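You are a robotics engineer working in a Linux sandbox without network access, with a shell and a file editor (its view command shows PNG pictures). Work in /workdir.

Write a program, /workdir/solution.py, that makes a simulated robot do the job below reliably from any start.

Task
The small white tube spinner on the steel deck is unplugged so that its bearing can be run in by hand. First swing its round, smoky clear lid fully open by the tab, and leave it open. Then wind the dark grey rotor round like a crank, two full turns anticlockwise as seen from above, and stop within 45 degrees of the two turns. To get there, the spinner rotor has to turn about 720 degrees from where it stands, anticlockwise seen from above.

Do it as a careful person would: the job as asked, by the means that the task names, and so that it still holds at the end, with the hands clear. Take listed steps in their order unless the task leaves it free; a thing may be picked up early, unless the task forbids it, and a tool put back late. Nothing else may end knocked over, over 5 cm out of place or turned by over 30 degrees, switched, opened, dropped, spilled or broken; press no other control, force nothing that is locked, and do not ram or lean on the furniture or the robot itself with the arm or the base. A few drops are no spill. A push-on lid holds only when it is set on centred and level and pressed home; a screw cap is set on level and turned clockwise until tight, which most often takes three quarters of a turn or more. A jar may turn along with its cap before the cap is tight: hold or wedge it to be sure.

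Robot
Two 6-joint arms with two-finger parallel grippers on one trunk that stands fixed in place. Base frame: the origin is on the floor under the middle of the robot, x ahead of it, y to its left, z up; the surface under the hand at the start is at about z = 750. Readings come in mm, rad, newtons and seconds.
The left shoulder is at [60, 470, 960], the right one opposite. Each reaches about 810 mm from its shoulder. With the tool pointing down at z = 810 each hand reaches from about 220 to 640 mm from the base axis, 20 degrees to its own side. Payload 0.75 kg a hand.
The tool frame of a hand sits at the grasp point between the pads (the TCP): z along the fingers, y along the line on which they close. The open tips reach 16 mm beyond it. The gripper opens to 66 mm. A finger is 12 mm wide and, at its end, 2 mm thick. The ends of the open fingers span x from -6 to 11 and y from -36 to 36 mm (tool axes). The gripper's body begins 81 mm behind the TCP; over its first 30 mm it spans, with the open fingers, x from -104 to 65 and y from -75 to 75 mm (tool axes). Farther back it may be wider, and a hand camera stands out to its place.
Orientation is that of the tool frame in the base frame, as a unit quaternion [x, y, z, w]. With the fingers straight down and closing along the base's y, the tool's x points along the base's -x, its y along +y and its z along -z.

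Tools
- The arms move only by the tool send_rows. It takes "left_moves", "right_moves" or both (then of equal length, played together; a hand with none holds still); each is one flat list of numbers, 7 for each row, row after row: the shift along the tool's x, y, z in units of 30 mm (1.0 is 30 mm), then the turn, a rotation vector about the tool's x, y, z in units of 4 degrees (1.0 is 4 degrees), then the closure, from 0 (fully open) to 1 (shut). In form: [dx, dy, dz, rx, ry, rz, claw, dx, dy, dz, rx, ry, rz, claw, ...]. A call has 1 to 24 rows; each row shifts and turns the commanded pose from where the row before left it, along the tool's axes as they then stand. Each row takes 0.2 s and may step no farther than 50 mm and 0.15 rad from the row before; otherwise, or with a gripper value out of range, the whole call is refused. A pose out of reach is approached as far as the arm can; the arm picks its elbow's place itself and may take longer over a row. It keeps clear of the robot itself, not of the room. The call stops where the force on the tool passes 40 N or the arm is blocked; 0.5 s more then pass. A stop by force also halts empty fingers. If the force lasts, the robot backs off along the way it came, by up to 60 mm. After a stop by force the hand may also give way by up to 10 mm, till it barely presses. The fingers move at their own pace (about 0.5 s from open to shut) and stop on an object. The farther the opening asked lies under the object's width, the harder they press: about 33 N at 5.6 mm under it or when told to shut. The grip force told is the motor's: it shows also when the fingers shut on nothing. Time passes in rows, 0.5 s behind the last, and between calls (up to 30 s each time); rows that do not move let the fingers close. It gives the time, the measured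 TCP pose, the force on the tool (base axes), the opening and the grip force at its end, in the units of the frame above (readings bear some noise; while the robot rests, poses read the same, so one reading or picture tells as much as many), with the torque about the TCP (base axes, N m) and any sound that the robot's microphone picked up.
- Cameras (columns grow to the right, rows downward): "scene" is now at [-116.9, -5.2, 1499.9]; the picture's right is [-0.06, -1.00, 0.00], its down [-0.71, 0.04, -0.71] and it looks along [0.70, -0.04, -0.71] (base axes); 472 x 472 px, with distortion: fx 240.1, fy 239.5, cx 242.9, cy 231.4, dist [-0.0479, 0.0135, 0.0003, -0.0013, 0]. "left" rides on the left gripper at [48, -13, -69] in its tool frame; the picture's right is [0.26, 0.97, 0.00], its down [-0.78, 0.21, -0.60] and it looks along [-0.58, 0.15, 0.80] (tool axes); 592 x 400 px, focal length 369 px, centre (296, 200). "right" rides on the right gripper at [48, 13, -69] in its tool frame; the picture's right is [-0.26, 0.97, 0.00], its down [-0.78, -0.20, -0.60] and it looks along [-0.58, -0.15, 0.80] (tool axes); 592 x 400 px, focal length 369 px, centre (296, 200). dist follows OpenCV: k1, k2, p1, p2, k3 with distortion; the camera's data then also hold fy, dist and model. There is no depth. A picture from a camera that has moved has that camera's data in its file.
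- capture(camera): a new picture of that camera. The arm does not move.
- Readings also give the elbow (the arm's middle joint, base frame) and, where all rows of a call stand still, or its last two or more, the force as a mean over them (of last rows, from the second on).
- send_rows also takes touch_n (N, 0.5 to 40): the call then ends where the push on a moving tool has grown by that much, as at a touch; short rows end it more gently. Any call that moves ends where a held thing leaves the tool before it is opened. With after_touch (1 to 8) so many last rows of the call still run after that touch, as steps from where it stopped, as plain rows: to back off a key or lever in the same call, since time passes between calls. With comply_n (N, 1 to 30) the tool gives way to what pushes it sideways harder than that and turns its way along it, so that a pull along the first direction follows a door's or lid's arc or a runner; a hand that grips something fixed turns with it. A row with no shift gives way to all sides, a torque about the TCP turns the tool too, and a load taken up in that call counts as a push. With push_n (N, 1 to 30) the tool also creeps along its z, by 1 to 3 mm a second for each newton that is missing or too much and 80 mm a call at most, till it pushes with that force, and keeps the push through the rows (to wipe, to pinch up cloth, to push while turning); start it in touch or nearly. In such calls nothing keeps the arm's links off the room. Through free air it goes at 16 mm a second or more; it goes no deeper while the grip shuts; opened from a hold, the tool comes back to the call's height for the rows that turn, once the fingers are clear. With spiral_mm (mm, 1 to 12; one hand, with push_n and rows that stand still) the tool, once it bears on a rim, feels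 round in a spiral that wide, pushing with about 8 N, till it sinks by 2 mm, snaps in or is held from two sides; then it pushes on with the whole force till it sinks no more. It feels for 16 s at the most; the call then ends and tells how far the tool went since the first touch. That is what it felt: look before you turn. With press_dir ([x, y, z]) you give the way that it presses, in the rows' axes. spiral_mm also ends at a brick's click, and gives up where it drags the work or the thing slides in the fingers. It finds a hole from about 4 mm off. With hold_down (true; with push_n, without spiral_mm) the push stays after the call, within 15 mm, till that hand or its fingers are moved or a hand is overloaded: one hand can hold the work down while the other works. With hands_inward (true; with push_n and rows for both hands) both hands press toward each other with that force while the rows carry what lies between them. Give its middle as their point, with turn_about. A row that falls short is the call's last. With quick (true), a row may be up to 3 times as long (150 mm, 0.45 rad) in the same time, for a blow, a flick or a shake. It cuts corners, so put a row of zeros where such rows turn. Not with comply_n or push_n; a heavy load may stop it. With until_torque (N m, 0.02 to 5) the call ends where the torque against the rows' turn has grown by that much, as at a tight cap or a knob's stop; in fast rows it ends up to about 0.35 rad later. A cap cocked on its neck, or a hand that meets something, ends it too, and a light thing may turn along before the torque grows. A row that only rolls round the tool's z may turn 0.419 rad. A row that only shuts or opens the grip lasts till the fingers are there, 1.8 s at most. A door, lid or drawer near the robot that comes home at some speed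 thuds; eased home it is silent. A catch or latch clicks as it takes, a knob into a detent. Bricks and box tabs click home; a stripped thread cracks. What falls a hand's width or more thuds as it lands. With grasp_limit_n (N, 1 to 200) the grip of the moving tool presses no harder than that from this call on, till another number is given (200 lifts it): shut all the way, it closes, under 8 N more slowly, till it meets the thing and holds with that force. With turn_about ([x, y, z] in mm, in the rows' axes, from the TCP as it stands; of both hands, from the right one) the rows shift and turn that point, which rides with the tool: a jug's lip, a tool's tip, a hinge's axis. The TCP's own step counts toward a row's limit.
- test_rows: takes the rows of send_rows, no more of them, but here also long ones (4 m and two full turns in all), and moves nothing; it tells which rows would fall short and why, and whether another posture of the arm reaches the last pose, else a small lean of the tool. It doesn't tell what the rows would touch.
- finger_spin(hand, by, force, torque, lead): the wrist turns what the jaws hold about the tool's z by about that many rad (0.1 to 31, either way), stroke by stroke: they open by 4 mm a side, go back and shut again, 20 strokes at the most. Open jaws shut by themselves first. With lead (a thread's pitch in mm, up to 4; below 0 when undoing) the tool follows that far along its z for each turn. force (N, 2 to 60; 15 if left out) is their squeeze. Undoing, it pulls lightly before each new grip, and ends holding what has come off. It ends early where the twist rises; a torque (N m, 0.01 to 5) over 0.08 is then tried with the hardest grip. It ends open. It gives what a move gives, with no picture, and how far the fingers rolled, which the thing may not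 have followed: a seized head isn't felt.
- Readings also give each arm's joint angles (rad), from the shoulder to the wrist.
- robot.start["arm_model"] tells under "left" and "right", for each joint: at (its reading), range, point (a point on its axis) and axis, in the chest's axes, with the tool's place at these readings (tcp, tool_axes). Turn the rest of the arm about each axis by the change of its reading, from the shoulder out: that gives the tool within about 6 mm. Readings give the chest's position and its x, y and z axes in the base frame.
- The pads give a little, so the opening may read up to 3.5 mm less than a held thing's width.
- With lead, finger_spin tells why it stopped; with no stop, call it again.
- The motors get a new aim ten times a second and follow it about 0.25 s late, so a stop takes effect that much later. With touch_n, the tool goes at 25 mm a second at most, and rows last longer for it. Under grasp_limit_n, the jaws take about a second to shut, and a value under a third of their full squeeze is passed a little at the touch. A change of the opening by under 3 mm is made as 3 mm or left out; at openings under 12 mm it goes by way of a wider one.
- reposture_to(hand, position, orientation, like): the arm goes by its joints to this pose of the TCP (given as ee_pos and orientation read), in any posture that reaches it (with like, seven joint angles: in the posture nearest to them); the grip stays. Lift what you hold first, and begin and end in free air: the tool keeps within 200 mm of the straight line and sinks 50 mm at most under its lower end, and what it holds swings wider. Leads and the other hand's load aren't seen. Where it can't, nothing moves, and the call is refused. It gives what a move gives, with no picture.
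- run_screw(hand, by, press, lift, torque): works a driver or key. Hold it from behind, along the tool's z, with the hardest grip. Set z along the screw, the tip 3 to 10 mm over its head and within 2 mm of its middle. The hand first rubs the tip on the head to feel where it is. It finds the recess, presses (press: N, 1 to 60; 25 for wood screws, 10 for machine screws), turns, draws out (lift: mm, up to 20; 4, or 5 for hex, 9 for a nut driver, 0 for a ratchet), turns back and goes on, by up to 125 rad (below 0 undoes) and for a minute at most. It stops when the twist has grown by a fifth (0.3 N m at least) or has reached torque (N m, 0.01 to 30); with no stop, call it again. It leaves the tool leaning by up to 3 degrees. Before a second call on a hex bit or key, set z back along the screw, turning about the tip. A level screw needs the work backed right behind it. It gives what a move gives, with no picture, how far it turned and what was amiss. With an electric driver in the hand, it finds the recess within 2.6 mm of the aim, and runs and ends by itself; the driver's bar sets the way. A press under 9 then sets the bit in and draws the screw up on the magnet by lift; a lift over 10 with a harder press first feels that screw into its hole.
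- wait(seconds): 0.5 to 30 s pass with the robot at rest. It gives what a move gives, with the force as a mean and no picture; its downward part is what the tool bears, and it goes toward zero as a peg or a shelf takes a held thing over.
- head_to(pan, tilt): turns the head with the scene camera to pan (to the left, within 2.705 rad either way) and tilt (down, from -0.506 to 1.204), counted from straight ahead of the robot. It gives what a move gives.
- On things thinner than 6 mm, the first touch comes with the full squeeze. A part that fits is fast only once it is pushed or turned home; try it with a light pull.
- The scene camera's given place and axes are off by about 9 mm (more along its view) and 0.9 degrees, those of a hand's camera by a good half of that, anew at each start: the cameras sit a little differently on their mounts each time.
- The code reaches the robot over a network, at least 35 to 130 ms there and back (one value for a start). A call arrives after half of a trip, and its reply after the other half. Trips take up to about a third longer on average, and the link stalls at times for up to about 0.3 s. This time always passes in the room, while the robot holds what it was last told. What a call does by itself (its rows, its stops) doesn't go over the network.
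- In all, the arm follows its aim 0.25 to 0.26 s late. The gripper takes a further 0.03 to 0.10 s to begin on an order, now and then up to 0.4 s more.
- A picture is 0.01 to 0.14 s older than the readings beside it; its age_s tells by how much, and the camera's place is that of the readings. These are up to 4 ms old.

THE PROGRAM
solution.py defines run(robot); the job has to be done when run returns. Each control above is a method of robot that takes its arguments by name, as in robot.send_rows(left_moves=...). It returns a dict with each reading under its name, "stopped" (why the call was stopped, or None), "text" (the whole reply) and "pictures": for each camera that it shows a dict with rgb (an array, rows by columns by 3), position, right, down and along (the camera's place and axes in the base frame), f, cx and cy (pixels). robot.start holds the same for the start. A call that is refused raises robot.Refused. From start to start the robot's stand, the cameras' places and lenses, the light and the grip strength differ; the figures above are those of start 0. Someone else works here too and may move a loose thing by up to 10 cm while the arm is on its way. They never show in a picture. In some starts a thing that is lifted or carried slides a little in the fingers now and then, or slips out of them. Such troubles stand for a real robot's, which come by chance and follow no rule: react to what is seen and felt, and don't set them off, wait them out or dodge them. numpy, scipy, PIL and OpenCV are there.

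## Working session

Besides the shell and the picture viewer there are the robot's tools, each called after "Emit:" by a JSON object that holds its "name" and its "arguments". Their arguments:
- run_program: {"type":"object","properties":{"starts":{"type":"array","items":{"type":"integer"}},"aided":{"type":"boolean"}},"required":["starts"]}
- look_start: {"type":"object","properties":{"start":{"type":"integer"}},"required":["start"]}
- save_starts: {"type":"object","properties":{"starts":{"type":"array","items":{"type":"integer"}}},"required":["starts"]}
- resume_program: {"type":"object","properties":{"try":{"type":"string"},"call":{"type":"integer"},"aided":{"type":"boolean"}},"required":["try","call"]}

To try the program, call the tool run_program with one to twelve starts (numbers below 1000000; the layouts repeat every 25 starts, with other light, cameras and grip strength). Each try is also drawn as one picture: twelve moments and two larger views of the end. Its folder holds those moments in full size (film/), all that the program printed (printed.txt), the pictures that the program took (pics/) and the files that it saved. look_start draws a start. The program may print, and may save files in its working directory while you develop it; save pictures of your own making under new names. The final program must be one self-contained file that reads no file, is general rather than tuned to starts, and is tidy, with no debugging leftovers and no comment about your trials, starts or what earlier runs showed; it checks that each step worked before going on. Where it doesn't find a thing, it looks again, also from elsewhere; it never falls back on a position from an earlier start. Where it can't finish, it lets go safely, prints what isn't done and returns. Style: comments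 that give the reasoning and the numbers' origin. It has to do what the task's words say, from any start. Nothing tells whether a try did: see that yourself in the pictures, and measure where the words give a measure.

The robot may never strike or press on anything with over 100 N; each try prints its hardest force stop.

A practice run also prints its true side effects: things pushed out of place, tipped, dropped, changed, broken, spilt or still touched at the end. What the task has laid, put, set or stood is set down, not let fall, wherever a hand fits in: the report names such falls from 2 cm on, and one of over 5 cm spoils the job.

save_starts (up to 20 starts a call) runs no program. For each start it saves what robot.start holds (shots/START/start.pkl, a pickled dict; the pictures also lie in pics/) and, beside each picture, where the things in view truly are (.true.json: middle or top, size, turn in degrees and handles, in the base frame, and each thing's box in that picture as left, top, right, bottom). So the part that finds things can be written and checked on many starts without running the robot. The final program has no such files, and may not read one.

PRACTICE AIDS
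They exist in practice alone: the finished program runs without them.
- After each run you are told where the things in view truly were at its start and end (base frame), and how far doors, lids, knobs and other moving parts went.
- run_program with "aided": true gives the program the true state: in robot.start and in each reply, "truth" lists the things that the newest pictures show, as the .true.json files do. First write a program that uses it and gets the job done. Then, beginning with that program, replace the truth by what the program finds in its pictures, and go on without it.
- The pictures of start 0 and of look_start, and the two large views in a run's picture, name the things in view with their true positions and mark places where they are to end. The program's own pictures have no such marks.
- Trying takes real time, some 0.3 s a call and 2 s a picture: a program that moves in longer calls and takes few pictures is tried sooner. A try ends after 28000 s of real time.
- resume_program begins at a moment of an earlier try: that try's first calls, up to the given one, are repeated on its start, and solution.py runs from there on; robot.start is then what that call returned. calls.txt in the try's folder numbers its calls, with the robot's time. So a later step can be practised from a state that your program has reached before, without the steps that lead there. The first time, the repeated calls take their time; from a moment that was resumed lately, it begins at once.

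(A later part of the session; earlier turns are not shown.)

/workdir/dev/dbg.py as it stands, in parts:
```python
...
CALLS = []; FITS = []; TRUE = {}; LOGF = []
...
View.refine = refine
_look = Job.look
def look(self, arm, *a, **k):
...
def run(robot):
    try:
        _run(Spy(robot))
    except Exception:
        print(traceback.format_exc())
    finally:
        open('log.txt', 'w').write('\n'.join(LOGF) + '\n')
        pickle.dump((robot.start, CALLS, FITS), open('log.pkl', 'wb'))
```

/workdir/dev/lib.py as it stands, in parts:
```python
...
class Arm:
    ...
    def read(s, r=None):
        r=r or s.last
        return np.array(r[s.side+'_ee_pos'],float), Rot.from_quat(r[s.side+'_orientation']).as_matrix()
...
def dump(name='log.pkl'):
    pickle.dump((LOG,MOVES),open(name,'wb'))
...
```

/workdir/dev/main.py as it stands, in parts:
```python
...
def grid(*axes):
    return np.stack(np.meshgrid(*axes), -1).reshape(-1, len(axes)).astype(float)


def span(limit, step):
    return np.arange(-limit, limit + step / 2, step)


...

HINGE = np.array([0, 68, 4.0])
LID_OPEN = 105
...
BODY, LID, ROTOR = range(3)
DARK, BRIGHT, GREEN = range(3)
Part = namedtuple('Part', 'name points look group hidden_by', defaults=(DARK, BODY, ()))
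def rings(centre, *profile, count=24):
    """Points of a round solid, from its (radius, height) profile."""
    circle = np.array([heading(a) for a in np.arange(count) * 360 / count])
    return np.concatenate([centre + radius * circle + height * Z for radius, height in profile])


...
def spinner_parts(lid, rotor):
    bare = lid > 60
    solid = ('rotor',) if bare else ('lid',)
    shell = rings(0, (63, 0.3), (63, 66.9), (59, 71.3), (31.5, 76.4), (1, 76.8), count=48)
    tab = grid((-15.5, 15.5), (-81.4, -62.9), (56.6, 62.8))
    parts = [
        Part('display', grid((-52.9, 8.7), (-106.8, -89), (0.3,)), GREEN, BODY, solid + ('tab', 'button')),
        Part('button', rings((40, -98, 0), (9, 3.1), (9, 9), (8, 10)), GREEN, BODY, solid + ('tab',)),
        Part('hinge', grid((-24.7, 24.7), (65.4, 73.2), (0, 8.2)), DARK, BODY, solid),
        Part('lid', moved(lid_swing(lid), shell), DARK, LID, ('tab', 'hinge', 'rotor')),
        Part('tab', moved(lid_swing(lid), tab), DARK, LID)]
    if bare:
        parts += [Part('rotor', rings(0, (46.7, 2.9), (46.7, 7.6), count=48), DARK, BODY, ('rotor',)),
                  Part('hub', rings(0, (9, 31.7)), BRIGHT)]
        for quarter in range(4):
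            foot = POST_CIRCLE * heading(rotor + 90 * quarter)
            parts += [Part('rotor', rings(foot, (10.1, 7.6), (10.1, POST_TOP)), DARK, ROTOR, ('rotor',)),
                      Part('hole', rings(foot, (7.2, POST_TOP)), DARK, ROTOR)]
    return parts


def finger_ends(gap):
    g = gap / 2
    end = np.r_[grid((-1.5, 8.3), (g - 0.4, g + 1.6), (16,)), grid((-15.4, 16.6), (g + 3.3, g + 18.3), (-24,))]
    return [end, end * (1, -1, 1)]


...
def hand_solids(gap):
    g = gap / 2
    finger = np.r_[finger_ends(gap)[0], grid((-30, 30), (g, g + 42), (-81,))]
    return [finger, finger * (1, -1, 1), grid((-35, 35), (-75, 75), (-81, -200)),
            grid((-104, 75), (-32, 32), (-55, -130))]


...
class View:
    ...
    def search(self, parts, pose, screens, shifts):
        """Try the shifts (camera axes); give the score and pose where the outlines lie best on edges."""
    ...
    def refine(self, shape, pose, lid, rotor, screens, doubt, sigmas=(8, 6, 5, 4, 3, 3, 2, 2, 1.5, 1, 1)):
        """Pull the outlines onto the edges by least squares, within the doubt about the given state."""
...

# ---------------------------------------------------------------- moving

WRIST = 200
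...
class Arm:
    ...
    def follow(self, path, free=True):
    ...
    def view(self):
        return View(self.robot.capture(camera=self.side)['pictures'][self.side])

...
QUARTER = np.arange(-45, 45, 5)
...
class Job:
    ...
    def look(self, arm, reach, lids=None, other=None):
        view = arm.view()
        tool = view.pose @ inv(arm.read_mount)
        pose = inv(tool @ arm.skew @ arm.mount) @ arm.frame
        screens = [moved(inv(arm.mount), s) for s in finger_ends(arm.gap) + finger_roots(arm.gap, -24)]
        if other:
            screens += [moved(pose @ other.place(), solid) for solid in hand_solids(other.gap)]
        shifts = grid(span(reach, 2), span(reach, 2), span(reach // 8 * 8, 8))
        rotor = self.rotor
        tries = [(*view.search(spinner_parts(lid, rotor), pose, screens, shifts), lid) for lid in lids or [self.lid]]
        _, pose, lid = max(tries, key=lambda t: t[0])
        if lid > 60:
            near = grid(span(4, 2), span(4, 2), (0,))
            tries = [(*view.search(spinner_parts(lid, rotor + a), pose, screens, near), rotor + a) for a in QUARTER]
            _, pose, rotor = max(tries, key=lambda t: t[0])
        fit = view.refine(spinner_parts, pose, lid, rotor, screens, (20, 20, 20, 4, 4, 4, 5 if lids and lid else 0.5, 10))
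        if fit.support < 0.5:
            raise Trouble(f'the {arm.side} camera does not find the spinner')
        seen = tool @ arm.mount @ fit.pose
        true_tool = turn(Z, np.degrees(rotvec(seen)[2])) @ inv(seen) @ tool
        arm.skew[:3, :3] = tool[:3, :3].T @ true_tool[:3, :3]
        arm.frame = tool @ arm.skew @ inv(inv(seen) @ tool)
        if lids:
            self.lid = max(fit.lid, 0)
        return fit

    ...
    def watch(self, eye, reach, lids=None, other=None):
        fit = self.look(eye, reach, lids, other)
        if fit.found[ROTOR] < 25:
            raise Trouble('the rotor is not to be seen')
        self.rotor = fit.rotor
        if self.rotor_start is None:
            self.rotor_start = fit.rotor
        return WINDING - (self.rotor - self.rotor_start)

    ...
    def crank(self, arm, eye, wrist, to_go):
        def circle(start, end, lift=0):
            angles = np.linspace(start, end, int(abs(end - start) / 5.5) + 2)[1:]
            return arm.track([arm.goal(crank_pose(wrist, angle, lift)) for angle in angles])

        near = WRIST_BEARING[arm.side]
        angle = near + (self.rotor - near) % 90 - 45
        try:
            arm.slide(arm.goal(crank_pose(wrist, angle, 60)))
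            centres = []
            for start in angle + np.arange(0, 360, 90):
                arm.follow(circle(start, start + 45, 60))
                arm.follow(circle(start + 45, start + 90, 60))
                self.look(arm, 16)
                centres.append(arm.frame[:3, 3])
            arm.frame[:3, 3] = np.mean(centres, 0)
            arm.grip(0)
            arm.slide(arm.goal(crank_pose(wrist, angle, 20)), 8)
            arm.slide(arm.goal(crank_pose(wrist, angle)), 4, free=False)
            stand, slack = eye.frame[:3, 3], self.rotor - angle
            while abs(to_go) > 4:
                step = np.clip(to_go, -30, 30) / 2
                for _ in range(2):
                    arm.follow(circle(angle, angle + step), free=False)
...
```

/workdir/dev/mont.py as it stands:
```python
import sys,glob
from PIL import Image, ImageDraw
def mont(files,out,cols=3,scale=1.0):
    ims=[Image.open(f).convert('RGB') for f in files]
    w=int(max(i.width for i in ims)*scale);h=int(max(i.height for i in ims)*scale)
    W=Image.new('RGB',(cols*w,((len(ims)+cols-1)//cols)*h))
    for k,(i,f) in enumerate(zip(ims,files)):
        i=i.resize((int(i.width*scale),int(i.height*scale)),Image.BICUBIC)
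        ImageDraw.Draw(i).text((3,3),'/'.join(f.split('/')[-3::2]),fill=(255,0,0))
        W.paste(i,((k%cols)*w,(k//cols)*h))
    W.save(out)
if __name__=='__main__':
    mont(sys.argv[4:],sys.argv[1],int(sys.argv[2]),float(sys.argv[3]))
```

```bash
cd /workdir && ls runs && ls runs/008* | head -100 && grep -n "fit s=\|PRINT" runs/008*0/log.txt | head -120
```

```text
003_start2
004_start2
005_start1
006_start0
006_start1
007_start0
007_start2
008_start0
008_start2
runs/008_start0:
calls.txt
film
film.png
fit_000_00.jpg
fit_000_01.jpg
fit_004_02.jpg
fit_007_07.jpg
fit_009_08.jpg
fit_011_09.jpg
fit_028_10.jpg
fit_030_11.jpg
fit_040_12.jpg
fit_046_13.jpg
fit_048_18.jpg
fit_050_19.jpg
fit_054_20.jpg
fit_057_21.jpg
fit_060_22.jpg
fit_063_23.jpg
fit_069_24.jpg
fit_072_25.jpg
fit_075_26.jpg
fit_078_27.jpg
fit_081_28.jpg
fit_084_29.jpg
fit_087_30.jpg
fit_092_31.jpg
fit_092_32.jpg
fit_094_36.jpg
fit_096_37.jpg
fit_100_38.jpg
fit_103_39.jpg
fit_106_40.jpg
fit_109_41.jpg
fit_115_42.jpg
fit_118_43.jpg
fit_121_44.jpg
fit_124_45.jpg
fit_127_46.jpg
fit_130_47.jpg
fit_135_48.jpg
fit_135_51.jpg
fit_137_53.jpg
fit_139_54.jpg
fit_143_55.jpg
fit_146_56.jpg
fit_149_57.jpg
fit_152_58.jpg
fit_158_59.jpg
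fit_161_60.jpg
fit_164_61.jpg
fit_167_62.jpg
fit_170_63.jpg
fit_173_64.jpg
fit_178_65.jpg
fit_180_70.jpg
fit_182_71.jpg
fit_186_72.jpg
fit_189_73.jpg
fit_192_74.jpg
fit_195_75.jpg
fit_201_76.jpg
fit_204_77.jpg
fit_207_78.jpg
fit_210_79.jpg
fit_213_80.jpg
fit_216_81.jpg
fit_219_82.jpg
log.pkl
log.txt
pics
printed.txt
solution.py

runs/008_start2:
calls.txt
film
film.png
fit_000_00.jpg
fit_000_01.jpg
fit_004_02.jpg
fit_004_03.jpg
fit_007_07.jpg
fit_009_08.jpg
fit_011_09.jpg
fit_025_10.jpg
fit_027_11.jpg
fit_035_12.jpg
fit_041_13.jpg
fit_044_18.jpg
fit_046_19.jpg
fit_050_20.jpg
fit_053_21.jpg
fit_056_22.jpg
fit_059_23.jpg
fit_065_24.jpg
fit_068_25.jpg
fit_071_26.jpg
fit_074_27.jpg
1:#0 fit s=0.98 [194   0   0] [198   0   0] lid 0.0 rotor 0.0 TRUE lid -0.0 rotor 0.0 at [500.0, 0.0, 812.0] yaw -90.0 tilt 0
2:#0 fit s=0.98 [196   0   0] [200   0   0] lid 0.0 rotor 0.0 TRUE lid -0.0 rotor 0.0 at [500.0, 0.0, 812.0] yaw -90.0 tilt 0
5:#4 fit s=0.95 [38 60  0] [38 65  0] lid -0.1 rotor 0.0 TRUE lid -0.0 rotor 0.0 at [500.0, 0.0, 812.0] yaw -90.0 tilt 0
6:#4 fit s=0.93 [37 59  0] [38 65  0] lid -0.1 rotor 0.0 TRUE lid -0.0 rotor 0.0 at [500.0, 0.0, 812.0] yaw -90.0 tilt 0
7:#4 fit s=0.95 [38 60  0] [38 65  0] lid -0.1 rotor 0.0 TRUE lid -0.0 rotor 0.0 at [500.0, 0.0, 812.0] yaw -90.0 tilt 0
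8:#4 fit s=0.65 [ 8 47  0] [21 64  0] lid -0.0 rotor 0.0 TRUE lid -0.0 rotor 0.0 at [500.0, 0.0, 812.0] yaw -90.0 tilt 0
9:#4 fit s=0.62 [ 9 46  0] [24 65  0] lid -0.0 rotor 0.0 TRUE lid -0.0 rotor 0.0 at [500.0, 0.0, 812.0] yaw -90.0 tilt 0
11:#7 fit s=0.88 [ 65 125   0] [ 68 149   0] lid -0.0 rotor 0.0 TRUE lid -0.0 rotor 0.0 at [500.0, 0.0, 812.0] yaw -90.0 tilt 0
14:#9 fit s=0.70 [ 94 102   0] [ 99 181   0] lid 0.0 rotor 0.0 TRUE lid -0.0 rotor 0.0 at [500.0, 0.0, 812.0] yaw -90.0 tilt 0
17:#11 fit s=0.68 [103  73   0] [109 149   0] lid -0.2 rotor 0.0 TRUE lid -0.0 rotor 0.0 at [500.0, 0.0, 812.0] yaw -90.0 tilt 0
31:#28 fit s=0.67 [ 67 110  81] [111 182  90] lid 100.2 rotor 0.9 TRUE lid 100.7 rotor 0.3 at [498.0, 1.0, 812.0] yaw -89.0 tilt 0
34:#30 fit s=0.72 [ 75 113  28] [101 165  35] lid 100.1 rotor 0.5 TRUE lid 100.7 rotor 0.3 at [498.0, 1.0, 812.0] yaw -89.0 tilt 0
41:#40 fit s=0.73 [ 75 127  75] [113 186  84] lid 104.2 rotor 0.9 TRUE lid 104.7 rotor 0.4 at [499.0, 2.0, 812.0] yaw -88.0 tilt 0
46:#46 fit s=0.93 [82 54 73] [84 61 80] lid 104.0 rotor 0.3 TRUE lid 104.7 rotor 0.4 at [499.0, 2.0, 812.0] yaw -88.0 tilt 0
47:#46 fit s=0.93 [82 54 73] [84 61 80] lid 104.0 rotor 0.3 TRUE lid 104.7 rotor 0.4 at [499.0, 2.0, 812.0] yaw -88.0 tilt 0
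48:#46 fit s=0.42 [19 38 38] [84 62 80] lid 103.8 rotor 5.5 TRUE lid 104.7 rotor 0.4 at [499.0, 2.0, 812.0] yaw -88.0 tilt 0
49:#46 fit s=0.62 [46 19 76] [85 61 80] lid 104.5 rotor -17.9 TRUE lid 104.7 rotor 0.4 at [499.0, 2.0, 812.0] yaw -88.0 tilt 0
50:#46 fit s=0.32 [24 12 37] [86 62 80] lid 104.2 rotor 10.2 TRUE lid 104.7 rotor 0.4 at [499.0, 2.0, 812.0] yaw -88.0 tilt 0
52:#48 fit s=0.86 [121  93  89] [141 112 102] lid 105.1 rotor 0.1 TRUE lid 104.7 rotor 0.4 at [499.0, 2.0, 812.0] yaw -88.0 tilt 0
55:#50 fit s=0.88 [168 113  92] [177 150  96] lid 104.8 rotor 0.3 TRUE lid 104.7 rotor 0.4 at [499.0, 2.0, 812.0] yaw -88.0 tilt 0
60:#54 fit s=0.82 [119  53 116] [133  92 127] lid 105.1 rotor 0.1 TRUE lid 104.7 rotor 0.4 at [499.0, 2.0, 812.0] yaw -88.0 tilt 0
64:#57 fit s=0.79 [  7  64 106] [  7 105 114] lid 105.3 rotor 0.5 TRUE lid 104.7 rotor 0.4 at [499.0, 2.0, 812.0] yaw -88.0 tilt 0
68:#60 fit s=0.83 [125 132 168] [138 201 175] lid 104.7 rotor 0.2 TRUE lid 104.7 rotor 0.4 at [499.0, 2.0, 812.0] yaw -88.0 tilt 0
72:#63 fit s=0.88 [214  51 148] [226  89 152] lid 105.3 rotor 0.1 TRUE lid 104.7 rotor 0.4 at [499.0, 2.0, 812.0] yaw -88.0 tilt 0
78:#69 fit s=0.77 [113  60  69] [132 106  78] lid 105.1 rotor 17.9 TRUE lid 104.7 rotor 18.1 at [499.0, 2.0, 812.0] yaw -88.0 tilt 0
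82:#72 fit s=0.77 [119  56  89] [137 104 101] lid 105.1 rotor 55.1 TRUE lid 104.8 rotor 54.9 at [499.0, 2.0, 812.0] yaw -88.0 tilt 0
86:#75 fit s=0.78 [119  57  93] [138 104 104] lid 105.2 rotor 82.9 TRUE lid 104.9 rotor 83.0 at [499.0, 2.0, 812.0] yaw -88.0 tilt 0
90:#78 fit s=0.77 [106  64  76] [126 105  88] lid 105.3 rotor 104.2 TRUE lid 105.0 rotor 104.5 at [499.0, 2.0, 812.0] yaw -88.0 tilt 0
94:#81 fit s=0.76 [98 62 55] [115 105  65] lid 105.4 rotor 136.0 TRUE lid 105.0 rotor 136.0 at [499.0, 2.0, 812.0] yaw -88.0 tilt 0
98:#84 fit s=0.78 [103  59  32] [113 103  35] lid 105.1 rotor 172.8 TRUE lid 105.0 rotor 173.0 at [499.0, 2.0, 812.0] yaw -88.0 tilt 0
102:#87 fit s=0.77 [98 60 24] [109 103  24] lid 105.2 rotor 204.4 TRUE lid 105.0 rotor 204.2 at [499.0, 2.0, 812.0] yaw -88.0 tilt 0
105:PRINT Backing off: the rotor is not to be seen.
108:#92 fit s=0.93 [86 52 72] [89 60 78] lid 104.7 rotor 202.0 TRUE lid 105.0 rotor 204.2 at [499.0, 2.0, 812.0] yaw -88.0 tilt 0
109:#92 fit s=0.93 [87 52 72] [89 60 78] lid 104.7 rotor 201.9 TRUE lid 105.0 rotor 204.2 at [499.0, 2.0, 812.0] yaw -88.0 tilt 0
110:#92 fit s=0.62 [48 20 72] [87 61 78] lid 105.2 rotor 182.6 TRUE lid 105.0 rotor 204.2 at [499.0, 2.0, 812.0] yaw -88.0 tilt 0
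111:#92 fit s=0.59 [46 16 74] [88 63 78] lid 105.3 rotor 177.3 TRUE lid 105.0 rotor 204.2 at [499.0, 2.0, 812.0] yaw -88.0 tilt 0
112:#92 fit s=0.32 [38 10 27] [92 67 78] lid 105.2 rotor 179.9 TRUE lid 105.0 rotor 204.2 at [499.0, 2.0, 812.0] yaw -88.0 tilt 0
114:#94 fit s=0.79 [112  71  83] [141  98  99] lid 105.7 rotor 205.3 TRUE lid 105.0 rotor 204.2 at [499.0, 2.0, 812.0] yaw -88.0 tilt 0
117:#96 fit s=0.89 [165 111 101] [172 151 102] lid 105.3 rotor 204.2 TRUE lid 105.0 rotor 204.2 at [499.0, 2.0, 812.0] yaw -88.0 tilt 0
122:#100 fit s=0.72 [48 38 93] [ 58  75 115] lid 105.7 rotor 204.1 TRUE lid 105.0 rotor 204.2 at [499.0, 2.0, 812.0] yaw -88.0 tilt 0
126:#103 fit s=0.77 [ 50  89 114] [ 62 144 126] lid 105.4 rotor 203.9 TRUE lid 105.0 rotor 204.2 at [499.0, 2.0, 812.0] yaw -88.0 tilt 0
130:#106 fit s=0.82 [142 129 130] [152 189 147] lid 105.1 rotor 203.9 TRUE lid 105.0 rotor 204.2 at [499.0, 2.0, 812.0] yaw -88.0 tilt 0
134:#109 fit s=0.88 [161  47 151] [172  74 163] lid 105.7 rotor 204.0 TRUE lid 105.0 rotor 204.2 at [499.0, 2.0, 812.0] yaw -88.0 tilt 0
140:#115 fit s=0.80 [109  71  83] [134  96  97] lid 106.1 rotor 229.0 TRUE lid 105.0 rotor 227.6 at [499.0, 2.0, 812.0] yaw -88.0 tilt 0
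144:#118 fit s=0.80 [102  74  84] [127  96 103] lid 105.9 rotor 260.8 TRUE lid 105.0 rotor 259.0 at [499.0, 2.0, 812.0] yaw -88.0 tilt 0
148:#121 fit s=0.82 [97 75 67] [123  97  72] lid 105.7 rotor 290.5 TRUE lid 105.0 rotor 288.6 at [499.0, 2.0, 812.0] yaw -88.0 tilt 0
152:#124 fit s=0.84 [94 78 46] [114  97  51] lid 105.7 rotor 315.2 TRUE lid 105.0 rotor 313.2 at [499.0, 2.0, 812.0] yaw -88.0 tilt 0
156:#127 fit s=0.83 [94 77 33] [114  97  38] lid 105.7 rotor 345.0 TRUE lid 105.0 rotor 342.4 at [499.0, 2.0, 812.0] yaw -88.0 tilt 0
160:#130 fit s=0.81 [88 74 21] [109  96  24] lid 105.7 rotor 384.0 TRUE lid 105.0 rotor 381.8 at [499.0, 2.0, 812.0] yaw -88.0 tilt 0
163:PRINT Backing off: the rotor is not to be seen.
166:#135 fit s=0.93 [85 53 73] [89 60 78] lid 105.2 rotor 382.0 TRUE lid 105.0 rotor 384.7 at [499.0, 2.0, 812.0] yaw -88.0 tilt 0
167:#135 fit s=0.59 [45 17 73] [88 62 77] lid 105.8 rotor 358.7 TRUE lid 105.0 rotor 384.7 at [499.0, 2.0, 812.0] yaw -88.0 tilt 0
168:#135 fit s=0.61 [48 19 72] [88 61 78] lid 105.7 rotor 362.4 TRUE lid 105.0 rotor 384.7 at [499.0, 2.0, 812.0] yaw -88.0 tilt 0
169:#135 fit s=0.94 [86 53 74] [89 60 78] lid 105.2 rotor 382.2 TRUE lid 105.0 rotor 384.7 at [499.0, 2.0, 812.0] yaw -88.0 tilt 0
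170:#135 fit s=0.48 [54 10 49] [90 66 78] lid 105.7 rotor 346.9 TRUE lid 105.0 rotor 384.7 at [499.0, 2.0, 812.0] yaw -88.0 tilt 0
172:#137 fit s=0.79 [115  68  83] [142  97  99] lid 105.7 rotor 385.8 TRUE lid 105.0 rotor 384.7 at [499.0, 2.0, 812.0] yaw -88.0 tilt 0
175:#139 fit s=0.87 [167 107 102] [174 153 103] lid 105.2 rotor 384.7 TRUE lid 105.0 rotor 384.7 at [499.0, 2.0, 812.0] yaw -88.0 tilt 0
180:#143 fit s=0.73 [51 41 97] [ 61  78 120] lid 105.5 rotor 384.5 TRUE lid 105.0 rotor 384.7 at [499.0, 2.0, 812.0] yaw -88.0 tilt 0
184:#146 fit s=0.77 [ 40  90 111] [ 52 137 122] lid 105.3 rotor 384.4 TRUE lid 105.0 rotor 384.7 at [499.0, 2.0, 812.0] yaw -88.0 tilt 0
188:#149 fit s=0.80 [149 120 128] [160 191 146] lid 105.1 rotor 384.4 TRUE lid 105.0 rotor 384.7 at [499.0, 2.0, 812.0] yaw -88.0 tilt 0
192:#152 fit s=0.89 [162  52 153] [175  71 166] lid 105.7 rotor 384.5 TRUE lid 105.0 rotor 384.7 at [499.0, 2.0, 812.0] yaw -88.0 tilt 0
198:#158 fit s=0.82 [107  77  81] [134  96  94] lid 105.9 rotor 410.9 TRUE lid 105.0 rotor 408.7 at [499.0, 2.0, 812.0] yaw -88.0 tilt 0
202:#161 fit s=0.81 [97 79 89] [127  96 104] lid 105.8 rotor 440.9 TRUE lid 105.0 rotor 438.3 at [499.0, 2.0, 812.0] yaw -88.0 tilt 0
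206:#164 fit s=0.84 [101  87  73] [128  96  86] lid 105.9 rotor 465.4 TRUE lid 105.0 rotor 463.2 at [499.0, 2.0, 812.0] yaw -88.0 tilt 0
210:#167 fit s=0.86 [90 87 49] [115  96  54] lid 105.7 rotor 495.1 TRUE lid 105.0 rotor 492.6 at [499.0, 2.0, 812.0] yaw -88.0 tilt 0
214:#170 fit s=0.84 [89 87 29] [114  95  34] lid 105.8 rotor 529.2 TRUE lid 105.0 rotor 526.4 at [499.0, 2.0, 812.0] yaw -88.0 tilt 0
218:#173 fit s=0.87 [92 88 23] [113  96  25] lid 105.8 rotor 560.7 TRUE lid 105.0 rotor 558.3 at [499.0, 2.0, 812.0] yaw -88.0 tilt 0
221:PRINT Backing off: the rotor is not to be seen.
224:#178 fit s=0.93 [84 52 74] [87 60 78] lid 105.2 rotor 558.5 TRUE lid 105.0 rotor 560.0 at [499.0, 2.0, 812.0] yaw -88.0 tilt 0
225:#178 fit s=0.62 [47 20 72] [86 61 78] lid 105.8 rotor 538.5 TRUE lid 105.0 rotor 560.0 at [499.0, 2.0, 812.0] yaw -88.0 tilt 0
226:#178 fit s=0.93 [84 52 74] [87 60 78] lid 105.2 rotor 558.4 TRUE lid 105.0 rotor 560.0 at [499.0, 2.0, 812.0] yaw -88.0 tilt 0
227:#178 fit s=0.58 [42 16 73] [87 62 78] lid 105.8 rotor 534.6 TRUE lid 105.0 rotor 560.0 at [499.0, 2.0, 812.0] yaw -88.0 tilt 0
228:#178 fit s=0.36 [42 10 34] [89 67 78] lid 105.7 rotor 530.5 TRUE lid 105.0 rotor 560.0 at [499.0, 2.0, 812.0] yaw -88.0 tilt 0
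230:#180 fit s=0.83 [122  75  84] [142  98  98] lid 105.8 rotor 560.4 TRUE lid 105.0 rotor 560.0 at [499.0, 2.0, 812.0] yaw -88.0 tilt 0
233:#182 fit s=0.89 [166 114 102] [173 152 102] lid 105.3 rotor 560.0 TRUE lid 105.0 rotor 560.0 at [499.0, 2.0, 812.0] yaw -88.0 tilt 0
238:#186 fit s=0.74 [ 57  43 104] [ 67  80 130] lid 105.3 rotor 559.7 TRUE lid 105.0 rotor 560.0 at [499.0, 2.0, 812.0] yaw -88.0 tilt 0
242:#189 fit s=0.78 [ 33  87 105] [ 42 130 115] lid 105.2 rotor 559.5 TRUE lid 105.0 rotor 560.0 at [499.0, 2.0, 812.0] yaw -88.0 tilt 0
246:#192 fit s=0.79 [145 119 135] [156 194 153] lid 105.2 rotor 559.7 TRUE lid 105.0 rotor 560.0 at [499.0, 2.0, 812.0] yaw -88.0 tilt 0
250:#195 fit s=0.88 [164  55 154] [174  85 164] lid 105.8 rotor 559.8 TRUE lid 105.0 rotor 560.0 at [499.0, 2.0, 812.0] yaw -88.0 tilt 0
256:#201 fit s=0.77 [101  65  77] [131  95  89] lid 106.0 rotor 581.3 TRUE lid 105.0 rotor 579.0 at [499.0, 2.0, 812.0] yaw -88.0 tilt 0
260:#204 fit s=0.77 [100  62  89] [128  95 104] lid 105.9 rotor 613.0 TRUE lid 105.0 rotor 610.6 at [499.0, 2.0, 812.0] yaw -88.0 tilt 0
264:#207 fit s=0.85 [95 88 86] [125  96  96] lid 105.9 rotor 641.8 TRUE lid 105.0 rotor 639.3 at [499.0, 2.0, 812.0] yaw -88.0 tilt 0
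268:#210 fit s=0.84 [91 85 53] [115  96  62] lid 105.8 rotor 670.3 TRUE lid 105.0 rotor 667.5 at [499.0, 2.0, 812.0] yaw -88.0 tilt 0
272:#213 fit s=0.85 [89 87 30] [111  96  36] lid 105.8 rotor 703.4 TRUE lid 105.0 rotor 700.5 at [499.0, 2.0, 812.0] yaw -88.0 tilt 0
276:#216 fit s=0.84 [94 81 31] [115  96  33] lid 105.9 rotor 718.0 TRUE lid 105.0 rotor 715.5 at [499.0, 2.0, 812.0] yaw -88.0 tilt 0
280:#219 fit s=0.80 [115  66  89] [137  97 104] lid 106.7 rotor 716.7 TRUE lid 105.0 rotor 715.5 at [499.0, 2.0, 812.0] yaw -88.0 tilt 0
282:PRINT Done: lid at 107 degrees, rotor wound by 717 degrees.
```

```bash
cd /workdir && R=runs/008_start0 && python3 dev/mont.py z.png 3 1 $R/fit_069_24.jpg $R/fit_081_28.jpg $R/fit_084_29.jpg $R/fit_087_30.jpg $R/fit_127_46.jpg $R/fit_130_47.jpg $R/fit_011_09.jpg $R/fit_028_10.jpg $R/fit_030_11.jpg
```

```text
(no output)
```

View /workdir/z.png

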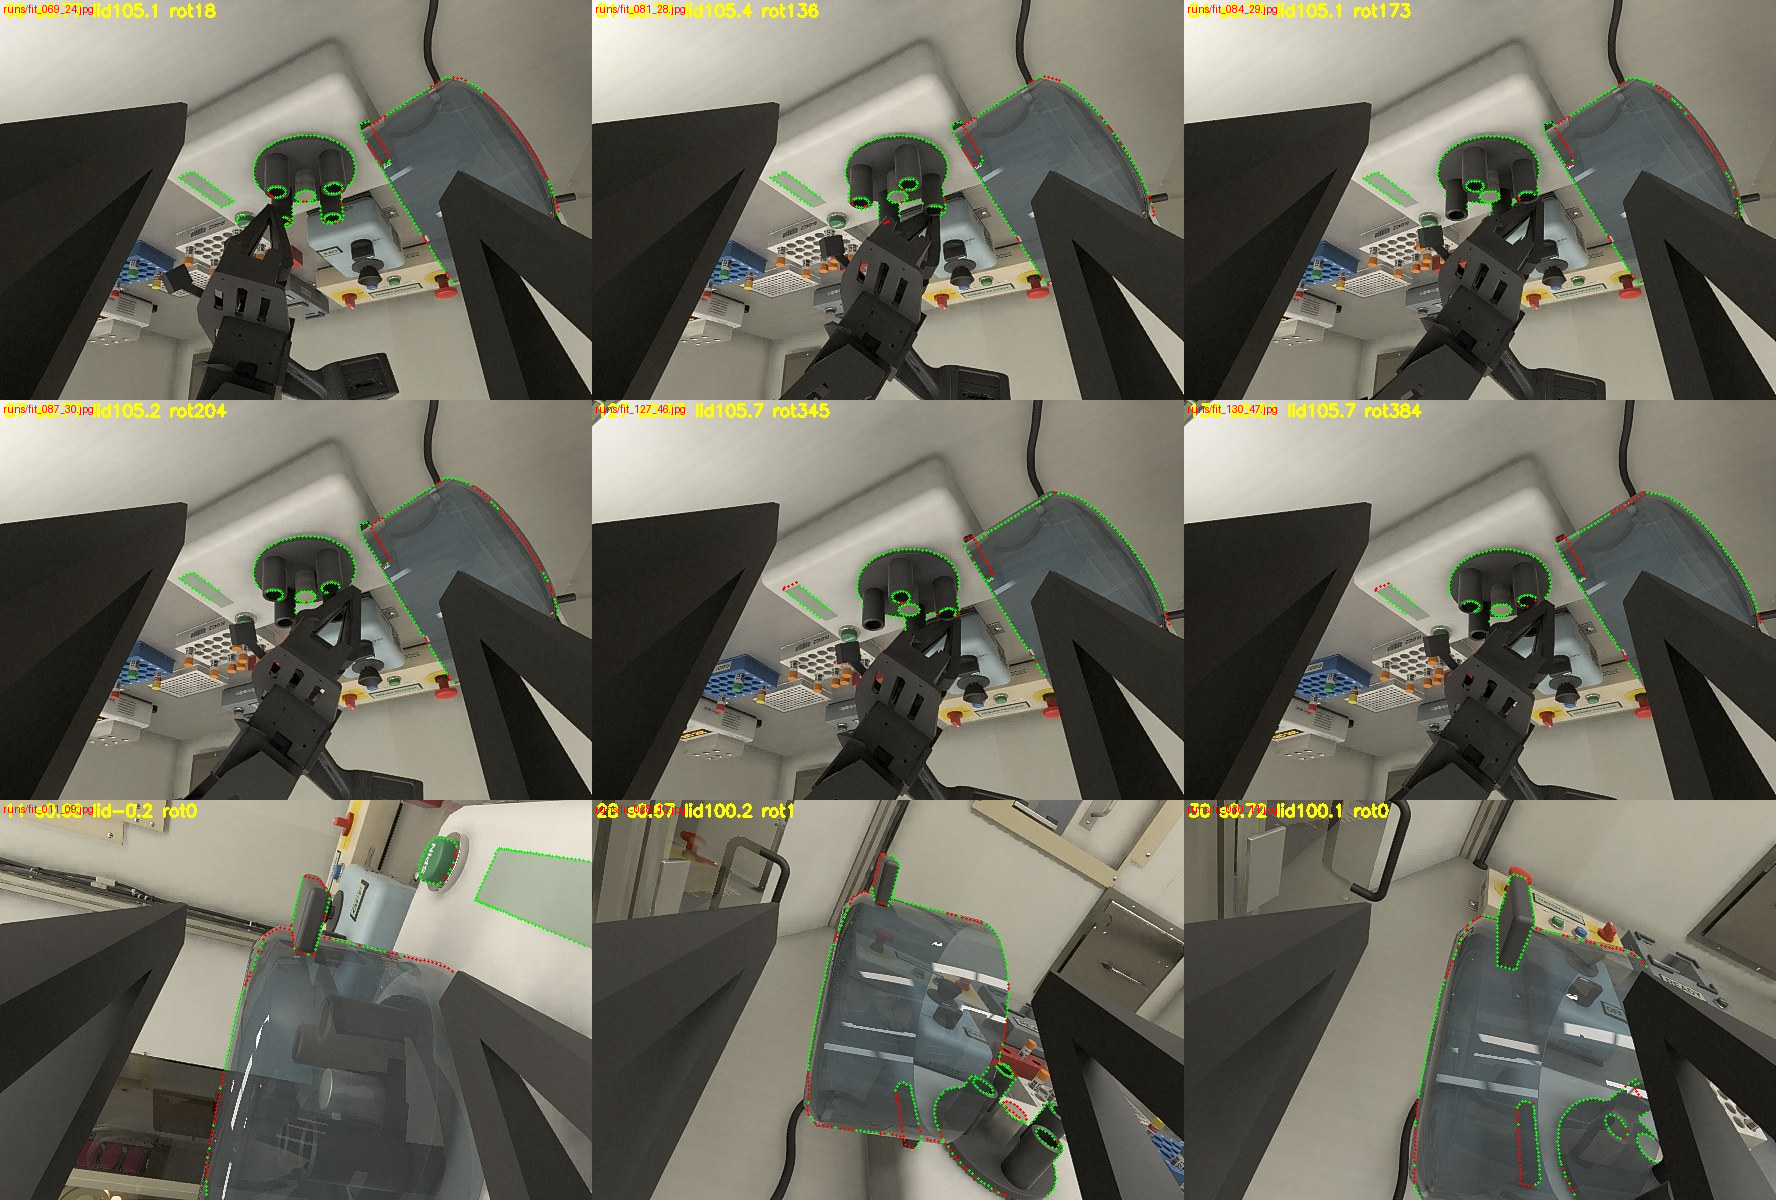

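```bash
cd /workdir/dev && cp main.py v1/main_008.py && python3 - <<'EOF'
s=open('main.py').read()
def rep(a,b,n=1):
    global s
    assert s.count(a)==n,(a,s.count(a))
    s=s.replace(a,b)
rep("HINGE = np.array([0, 68, 4.0])","HINGE = np.array([0, 68, 4.0])")
rep("""    shell = rings(0, (63, 0.3), (63, 66.9), (59, 71.3), (31.5, 76.4), (1, 76.8), count=48)
    tab = grid((-15.5, 15.5), (-81.4, -62.9), (56.6, 62.8))""","""    shell = rings(0, (63.4, 1), (62.8, 67.1), (61.4, 69.1), (59.5, 71.3), (36, 75.7), (1, 76.8), count=48)
    tab = grid((-15.4, 15.4), (-81.6, -63.1), (56.5, 62.6))""")
rep("grid((-52.9, 8.7), (-106.8, -89), (0.3,))","grid((-52.6, 8.9), (-106.9, -89), (0.3,))")
rep("Part('hinge', grid((-24.7, 24.7), (65.4, 73.2), (0, 8.2)), DARK, BODY, solid),","Part('hinge', grid((-24.8, 24.8), (65.8, 73.2), (0, 8.5)), DARK, BODY, ('rotor', 'lid')),")
rep("""    finger = np.r_[finger_ends(gap)[0], grid((-30, 30), (g, g + 42), (-81,))]
    return [finger, finger * (1, -1, 1), grid((-35, 35), (-75, 75), (-81, -200)),
            grid((-104, 75), (-32, 32), (-55, -130))]""","""    finger = np.r_[finger_ends(gap)[0], grid((-28, 26), (g, g + 42), (-81,))]
    return [finger, finger * (1, -1, 1), grid((-35, 35), (-75, 75), (-81, -200)),
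            grid((-104, 65), (-25, 25), (-81, -130)), grid((33, 68), (-28, 28), (-55, -90))]""")
rep("""        shifts = grid(span(reach, 2), span(reach, 2), span(reach // 8 * 8, 8))
        rotor = self.rotor
        tries = [(*view.search(spinner_parts(lid, rotor), pose, screens, shifts), lid) for lid in lids or [self.lid]]
        _, pose, lid = max(tries, key=lambda t: t[0])
        if lid > 60:
            near = grid(span(4, 2), span(4, 2), (0,))
            tries = [(*view.search(spinner_parts(lid, rotor + a), pose, screens, near), rotor + a) for a in QUARTER]
            _, pose, rotor = max(tries, key=lambda t: t[0])
        fit = view.refine(spinner_parts, pose, lid, rotor, screens, (20, 20, 20, 4, 4, 4, 5 if lids and lid else 0.5, 10))
""","""        fit = find_near(view, pose, screens, reach, lids or [self.lid], self.rotor, bool(lids))
""")
rep("""# ---------------------------------------------------------------- moving
""","""def find_near(view, pose, screens, reach, lids, rotor, lid_free):
    shifts = grid(span(reach, 2), span(reach, 2), span(reach // 8 * 8, 8))
    tries = [(*view.search(spinner_parts(lid, rotor), pose, screens, shifts), lid) for lid in lids]
    _, pose, lid = max(tries, key=lambda t: t[0])
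    if lid > 60:
        near = grid(span(4, 2), span(4, 2), (0,))
        tries = [(*view.search(spinner_parts(lid, rotor + a), pose, screens, near), rotor + a) for a in QUARTER]
        _, pose, rotor = max(tries, key=lambda t: t[0])
    return view.refine(spinner_parts, pose, lid, rotor, screens, (20, 20, 20, 4, 4, 4, 5 if lid_free and lid else 0.5, 10))


# ---------------------------------------------------------------- moving
""")
rep("if fit.found[ROTOR] < 25:","if fit.found[ROTOR] < 15:")
rep("""            for start in angle + np.arange(0, 360, 90):
                arm.follow(circle(start, start + 45, 60))
                arm.follow(circle(start + 45, start + 90, 60))
                self.look(arm, 16)
                centres.append(arm.frame[:3, 3])
""","""            for gone in range(45, 361, 45):
                arm.follow(circle(angle + gone - 45, angle + gone, 60))
                if gone in (90, 270, 360):
                    self.look(arm, 16)
                    centres.append(arm.frame[:3, 3])
""")
open('main.py','w').write(s)
d=open('dbg.py').read()
d=d.replace("_look = Job.look","""NEAR = []
_find_near = find_near
def find_near(view, *a):
    fit = _find_near(view, *a); NEAR.append((len(CALLS), a, fit._asdict())); return fit
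_look = Job.look""").replace("pickle.dump((robot.start, CALLS, FITS), open('log.pkl', 'wb'))","pickle.dump((robot.start, CALLS, FITS), open('log.pkl', 'wb')); pickle.dump(NEAR, open('near.pkl', 'wb'))")
open('dbg.py','w').write(d)
EOF
cat main.py dbg.py > ../solution.py && python3 t_plan.py | cut -c1-150 | head -70; df -h /workdir | tail -1
```

```text
(500, 0)
 swing left [  0.97  -0.26   0.   -13.84 -79.47  60.  ] 100
  look left [ 1.31  0.6   1.44 -1.38  0.92 -2.32] stretch 491 path [[-220.0, 260.0, 258.0], [-156.0, 220.0, 227.0], [-112.0, 153.0, 205.0], [-102.0, 5
  grip left [ 1.13  1.13  1.01 -2.    1.   -2.45] stretch 557 path [[-140.0, -50.0, 145.0], [-103.0, -63.0, 128.0], [-70.0, -73.0, 108.0], [-40.0, -78
  end left [ 0.96  0.7   1.86 -2.19  1.5  -0.3 ] stretch 409 path [[-14.0, -79.0, 60.0], [-1.0, -23.0, 76.0], [3.0, 34.0, 95.0], [-1.0, 92.0, 117.0], 
  back left [ 1.18  0.71  2.02 -1.98  1.67 -0.21] stretch 371 path [[-14.0, 149.0, 140.0], [-38.0, 145.0, 131.0], [-62.0, 143.0, 124.0], [-87.0, 143.0
  crank right [-51.42 -61.28   0.  ]
  hover right [ 0.9   0.63  0.8  -0.01  1.49  0.03] stretch 578 path [[-220.0, -260.0, 258.0], [-177.0, -201.0, 260.0], [-140.0, -140.0, 250.0], [-110
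  crank60 right [ 0.85  0.76  0.88  0.01  1.29 -0.03] stretch 571 path [[-89.0, -26.0, 199.0], [-78.0, -25.0, 177.0], [-68.0, -24.0, 154.0], [-58.0, -
  crank60 right [ 0.85  0.78  0.96  0.02  0.81 -0.04] stretch 563 path [[-49.0, -26.0, 109.0], [-37.0, -12.0, 106.0], [-25.0, 2.0, 105.0], [-14.0, 15.
  crank right [ 0.81  0.89  0.83  0.01  1.2  -0.07] stretch 575 path [[-4.0, 28.0, 108.0], [-7.0, 15.0, 91.0], [-11.0, 2.0, 75.0], [-16.0, -12.0, 61.0
  crank right [ 0.81  0.91  0.86 -0.18  0.97 -0.03] stretch 573 path [[-22.0, -26.0, 49.0], [-9.0, -25.0, 48.0], [4.0, -25.0, 47.0], [16.0, -23.0, 47.
  crank right [ 0.81  0.92  0.88  0.05  0.74 -0.09] stretch 570 path [[27.0, -22.0, 48.0], [26.0, -8.0, 47.0], [24.0, 4.0, 46.0], [23.0, 16.0, 47.0], 
  crank right [ 0.81  0.91  0.86  0.24  1.   -0.12] stretch 573 path [[23.0, 28.0, 48.0], [12.0, 26.0, 47.0], [-0.0, 25.0, 46.0], [-13.0, 24.0, 47.0],
  eye left [ 0.98  0.25  1.57 -0.14  1.08  0.25] stretch 469 path [[-220.0, 260.0, 258.0], [-196.0, 220.0, 237.0], [-177.0, 179.0, 214.0], [-164.0, 13
(450, 50)
 swing left [  1.     0.09   0.   -13.81 -72.44  60.  ] 100
  look left [ 1.39  0.42  1.75 -1.44  0.96 -2.15] stretch 433 path [[-170.0, 210.0, 258.0], [-123.0, 184.0, 220.0], [-91.0, 130.0, 197.0], [-92.0, 47.
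  grip left [ 1.24  1.1   1.09 -1.72  1.37 -2.52] stretch 547 path [[-140.0, -50.0, 145.0], [-104.0, -67.0, 129.0], [-70.0, -77.0, 110.0], [-40.0, -79
  end left [ 0.99  0.38  2.21 -2.05  1.2  -0.31] stretch 322 path [[-14.0, -72.0, 60.0], [3.0, -30.0, 89.0], [9.0, 22.0, 111.0], [4.0, 82.0, 126.0], [
  back left [ 1.29  0.27  2.38 -1.79  1.36 -0.31] stretch 279 path [[-14.0, 148.0, 133.0], [-40.0, 144.0, 135.0], [-65.0, 143.0, 137.0], [-90.0, 145.0
  crank left [-33.81  -9.06   0.  ]
  hover left [0.97 0.61 0.84 0.01 1.7  1.23] stretch 575 path [[-170.0, 210.0, 258.0], [-141.0, 155.0, 259.0], [-118.0, 99.0, 249.0], [-104.0, 43.0, 2
  crank60 left [0.91 0.72 0.93 0.01 1.49 1.17] stretch 565 path [[-99.0, -8.0, 197.0], [-88.0, -10.0, 175.0], [-78.0, -11.0, 153.0], [-68.0, -10.0, 13
  crank60 left [ 0.91  0.73  0.96 -0.34  1.32  1.24] stretch 562 path [[-59.0, -8.0, 107.0], [-41.0, -3.0, 105.0], [-24.0, 2.0, 104.0], [-7.0, 6.0, 10
  crank left [0.87 0.85 0.91 0.01 1.39 1.13] stretch 568 path [[9.0, 10.0, 107.0], [-0.0, 6.0, 90.0], [-11.0, 1.0, 74.0], [-21.0, -3.0, 60.0], [-32.0,
  crank left [ 0.87  0.85  0.92 -0.09  1.14  1.18] stretch 567 path [[-32.0, -8.0, 47.0], [-21.0, -15.0, 46.0], [-10.0, -21.0, 46.0], [1.0, -27.0, 46.
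  crank left [ 0.87  0.86  0.93 -0.34  1.22  1.23] stretch 566 path [[11.0, -33.0, 47.0], [17.0, -22.0, 46.0], [24.0, -12.0, 46.0], [30.0, -1.0, 46.0]
  crank left [ 0.87  0.85  0.92 -0.23  1.46  1.15] stretch 567 path [[36.0, 10.0, 47.0], [26.0, 16.0, 46.0], [15.0, 23.0, 46.0], [4.0, 29.0, 46.0], [-
  eye right [ 0.64  0.36  1.37  0.22  1.23 -1.16] stretch 504 path [[-170.0, -310.0, 258.0], [-133.0, -275.0, 242.0], [-95.0, -244.0, 222.0], [-56.0, 
(450, 100)
 swing left [  1.     0.09   0.   -13.81 -72.44  60.  ] 100
  look left [ 1.37  0.3   1.96 -1.51  0.94 -2.04] stretch 384 path [[-170.0, 160.0, 258.0], [-127.0, 148.0, 217.0], [-96.0, 108.0, 194.0], [-95.0, 37.
  grip left [ 1.2   0.96  1.39 -1.77  1.37 -2.34] stretch 501 path [[-140.0, -50.0, 145.0], [-104.0, -65.0, 130.0], [-70.0, -74.0, 110.0], [-40.0, -76
  end left [ 0.89  0.3   2.37 -2.18  1.2  -0.21] stretch 282 path [[-14.0, -72.0, 60.0], [4.0, -25.0, 89.0], [10.0, 29.0, 112.0], [5.0, 87.0, 126.0], 
  back left [ 1.23  0.18  2.55 -1.87  1.35 -0.22] stretch 232 path [[-14.0, 148.0, 133.0], [-40.0, 143.0, 135.0], [-65.0, 142.0, 137.0], [-90.0, 144.0
  crank left [-33.81  -9.06   0.  ]
  hover left [0.91 0.42 1.15 0.01 1.57 1.17] stretch 539 path [[-170.0, 160.0, 258.0], [-146.0, 119.0, 253.0], [-126.0, 76.0, 241.0], [-110.0, 33.0, 2
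  crank60 left [0.85 0.56 1.22 0.01 1.36 1.11] stretch 528 path [[-99.0, -8.0, 197.0], [-88.0, -10.0, 175.0], [-78.0, -11.0, 153.0], [-68.0, -10.0, 13
  crank60 left [ 0.85  0.57  1.24 -0.34  1.18  1.22] stretch 525 path [[-59.0, -8.0, 107.0], [-41.0, -3.0, 105.0], [-24.0, 2.0, 104.0], [-7.0, 6.0, 10
  crank left [0.81 0.69 1.2  0.01 1.25 1.07] stretch 531 path [[9.0, 10.0, 107.0], [-1.0, 6.0, 90.0], [-11.0, 2.0, 74.0], [-21.0, -3.0, 60.0], [-32.0,
  crank left [ 0.81  0.7   1.21 -0.08  1.    1.12] stretch 530 path [[-32.0, -8.0, 47.0], [-20.0, -14.0, 46.0], [-10.0, -21.0, 46.0], [1.0, -27.0, 46.
  crank left [ 0.81  0.71  1.21 -0.35  1.07  1.22] stretch 529 path [[11.0, -33.0, 47.0], [17.0, -22.0, 46.0], [23.0, -11.0, 46.0], [30.0, -1.0, 46.0]
  crank left [ 0.81  0.7   1.21 -0.24  1.32  1.13] stretch 530 path [[36.0, 10.0, 47.0], [26.0, 16.0, 46.0], [15.0, 23.0, 46.0], [5.0, 29.0, 46.0], [-
  eye right [ 0.72  0.47  1.19  0.2   1.28 -1.07] stretch 533 path [[-170.0, -360.0, 258.0], [-131.0, -314.0, 246.0], [-91.0, -270.0, 227.0], [-53.0, 
(520, -30)
 swing right [  1.     0.09   0.   -13.81 -72.44  60.  ] 70
  look right [ 1.25  0.53  1.55 -1.21  1.34 -0.07] stretch 471 path [[-240.0, -230.0, 258.0], [-197.0, -212.0, 222.0], [-161.0, -177.0, 194.0], [-139.
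  grip right [ 0.96  0.82  1.72 -2.18  1.2   1.09] stretch 437 path [[-140.0, -50.0, 145.0], [-95.0, -60.0, 134.0], [-60.0, -66.0, 118.0], [-32.0, -69
  end right [ 1.12  0.96  0.94 -1.66  1.09 -0.89] stretch 564 path [[-14.0, -72.0, 60.0], [-4.0, -36.0, 82.0], [-1.0, -0.0, 106.0], [-4.0, 36.0, 130.0
  back right [ 1.29  0.8   1.24 -1.64  1.25 -0.76] stretch 526 path [[-14.0, 73.0, 155.0], [-39.0, 75.0, 157.0], [-64.0, 75.0, 158.0], [-89.0, 73.0, 1
 swing left [  1.     0.09   0.   -13.81 -72.44  60.  ] 100
  look left [ 1.29  0.71  1.24 -1.31  0.92 -2.44] stretch 525 path [[-240.0, 290.0, 258.0], [-169.0, 240.0, 231.0], [-119.0, 162.0, 209.0], [-106.0, 6
  grip left [ 1.05  0.73  1.4  -1.77  1.12 -1.33] stretch 499 path [[-140.0, -50.0, 145.0], [-102.0, -19.0, 145.0], [-69.0, 12.0, 147.0], [-39.0, 43.0
  end left [ 0.96  0.59  1.77 -1.99  1.08 -0.53] stretch 428 path [[-14.0, 73.0, 155.0], [-12.0, 91.0, 150.0], [-11.0, 110.0, 145.0], [-11.0, 128.0, 1
  back left [ 1.17  0.46  1.99 -1.85  1.24 -0.49] stretch 378 path [[-14.0, 148.0, 133.0], [-39.0, 145.0, 135.0], [-65.0, 144.0, 137.0], [-89.0, 146.0
  crank right [-48.21 -57.45   0.  ]
  hover right [ 0.84  0.61  0.85  0.01  1.5  -0.04] stretch 574 path [[-240.0, -230.0, 258.0], [-195.0, -177.0, 259.0], [-154.0, -124.0, 249.0], [-118
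  crank60 right [ 0.78  0.74  0.9   0.02  1.3  -0.09] stretch 568 path [[-89.0, -26.0, 199.0], [-78.0, -24.0, 177.0], [-68.0, -24.0, 154.0], [-58.0, -
  crank60 right [ 0.78  0.76  0.98  0.07  0.84 -0.12] stretch 560 path [[-49.0, -26.0, 109.0], [-37.0, -11.0, 106.0], [-26.0, 3.0, 105.0], [-15.0, 16.
  crank right [ 0.75  0.88  0.85  0.02  1.22 -0.13] stretch 574 path [[-4.0, 28.0, 108.0], [-7.0, 15.0, 91.0], [-11.0, 2.0, 75.0], [-16.0, -11.0, 61.0
  crank right [ 0.75  0.89  0.87 -0.16  0.98 -0.1 ] stretch 571 path [[-22.0, -26.0, 49.0], [-9.0, -25.0, 47.0], [4.0, -24.0, 47.0], [16.0, -23.0, 47.
  crank right [ 0.75  0.91  0.89  0.1   0.77 -0.17] stretch 569 path [[28.0, -21.0, 48.0], [26.0, -8.0, 47.0], [24.0, 4.0, 46.0], [24.0, 16.0, 47.0], 
  crank right [ 0.75  0.89  0.87  0.26  1.03 -0.18] stretch 571 path [[23.0, 28.0, 48.0], [12.0, 26.0, 47.0], [-0.0, 25.0, 46.0], [-13.0, 24.0, 47.0],
  eye left [ 0.98  0.37  1.39 -0.13  1.14  0.24] stretch 502 path [[-240.0, 290.0, 258.0], [-210.0, 243.0, 240.0], [-186.0, 194.0, 218.0], [-168.0, 14
(550, -60)
 swing right [  1.     0.09   0.   -13.81 -72.44  60.  ] 70
  look right [ 1.17  0.49  1.64 -1.26  1.26 -0.06] stretch 454 path [[-270.0, -200.0, 258.0], [-221.0, -191.0, 220.0], [-179.0, -165.0, 193.0], [-149.
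  grip right [ 0.86  0.81  1.75 -2.28  1.17  1.14] stretch 432 path [[-140.0, -50.0, 145.0], [-95.0, -60.0, 135.0], [-59.0, -66.0, 119.0], [-32.0, -70
  end right [ 1.04  0.91  1.05 -1.72  1.03 -0.82] stretch 552 path [[-14.0, -72.0, 60.0], [-4.0, -39.0, 83.0], [-1.0, -3.0, 106.0], [-4.0, 34.0, 130.0
/dev/vda        252G  1.8G   80G   3% /
```

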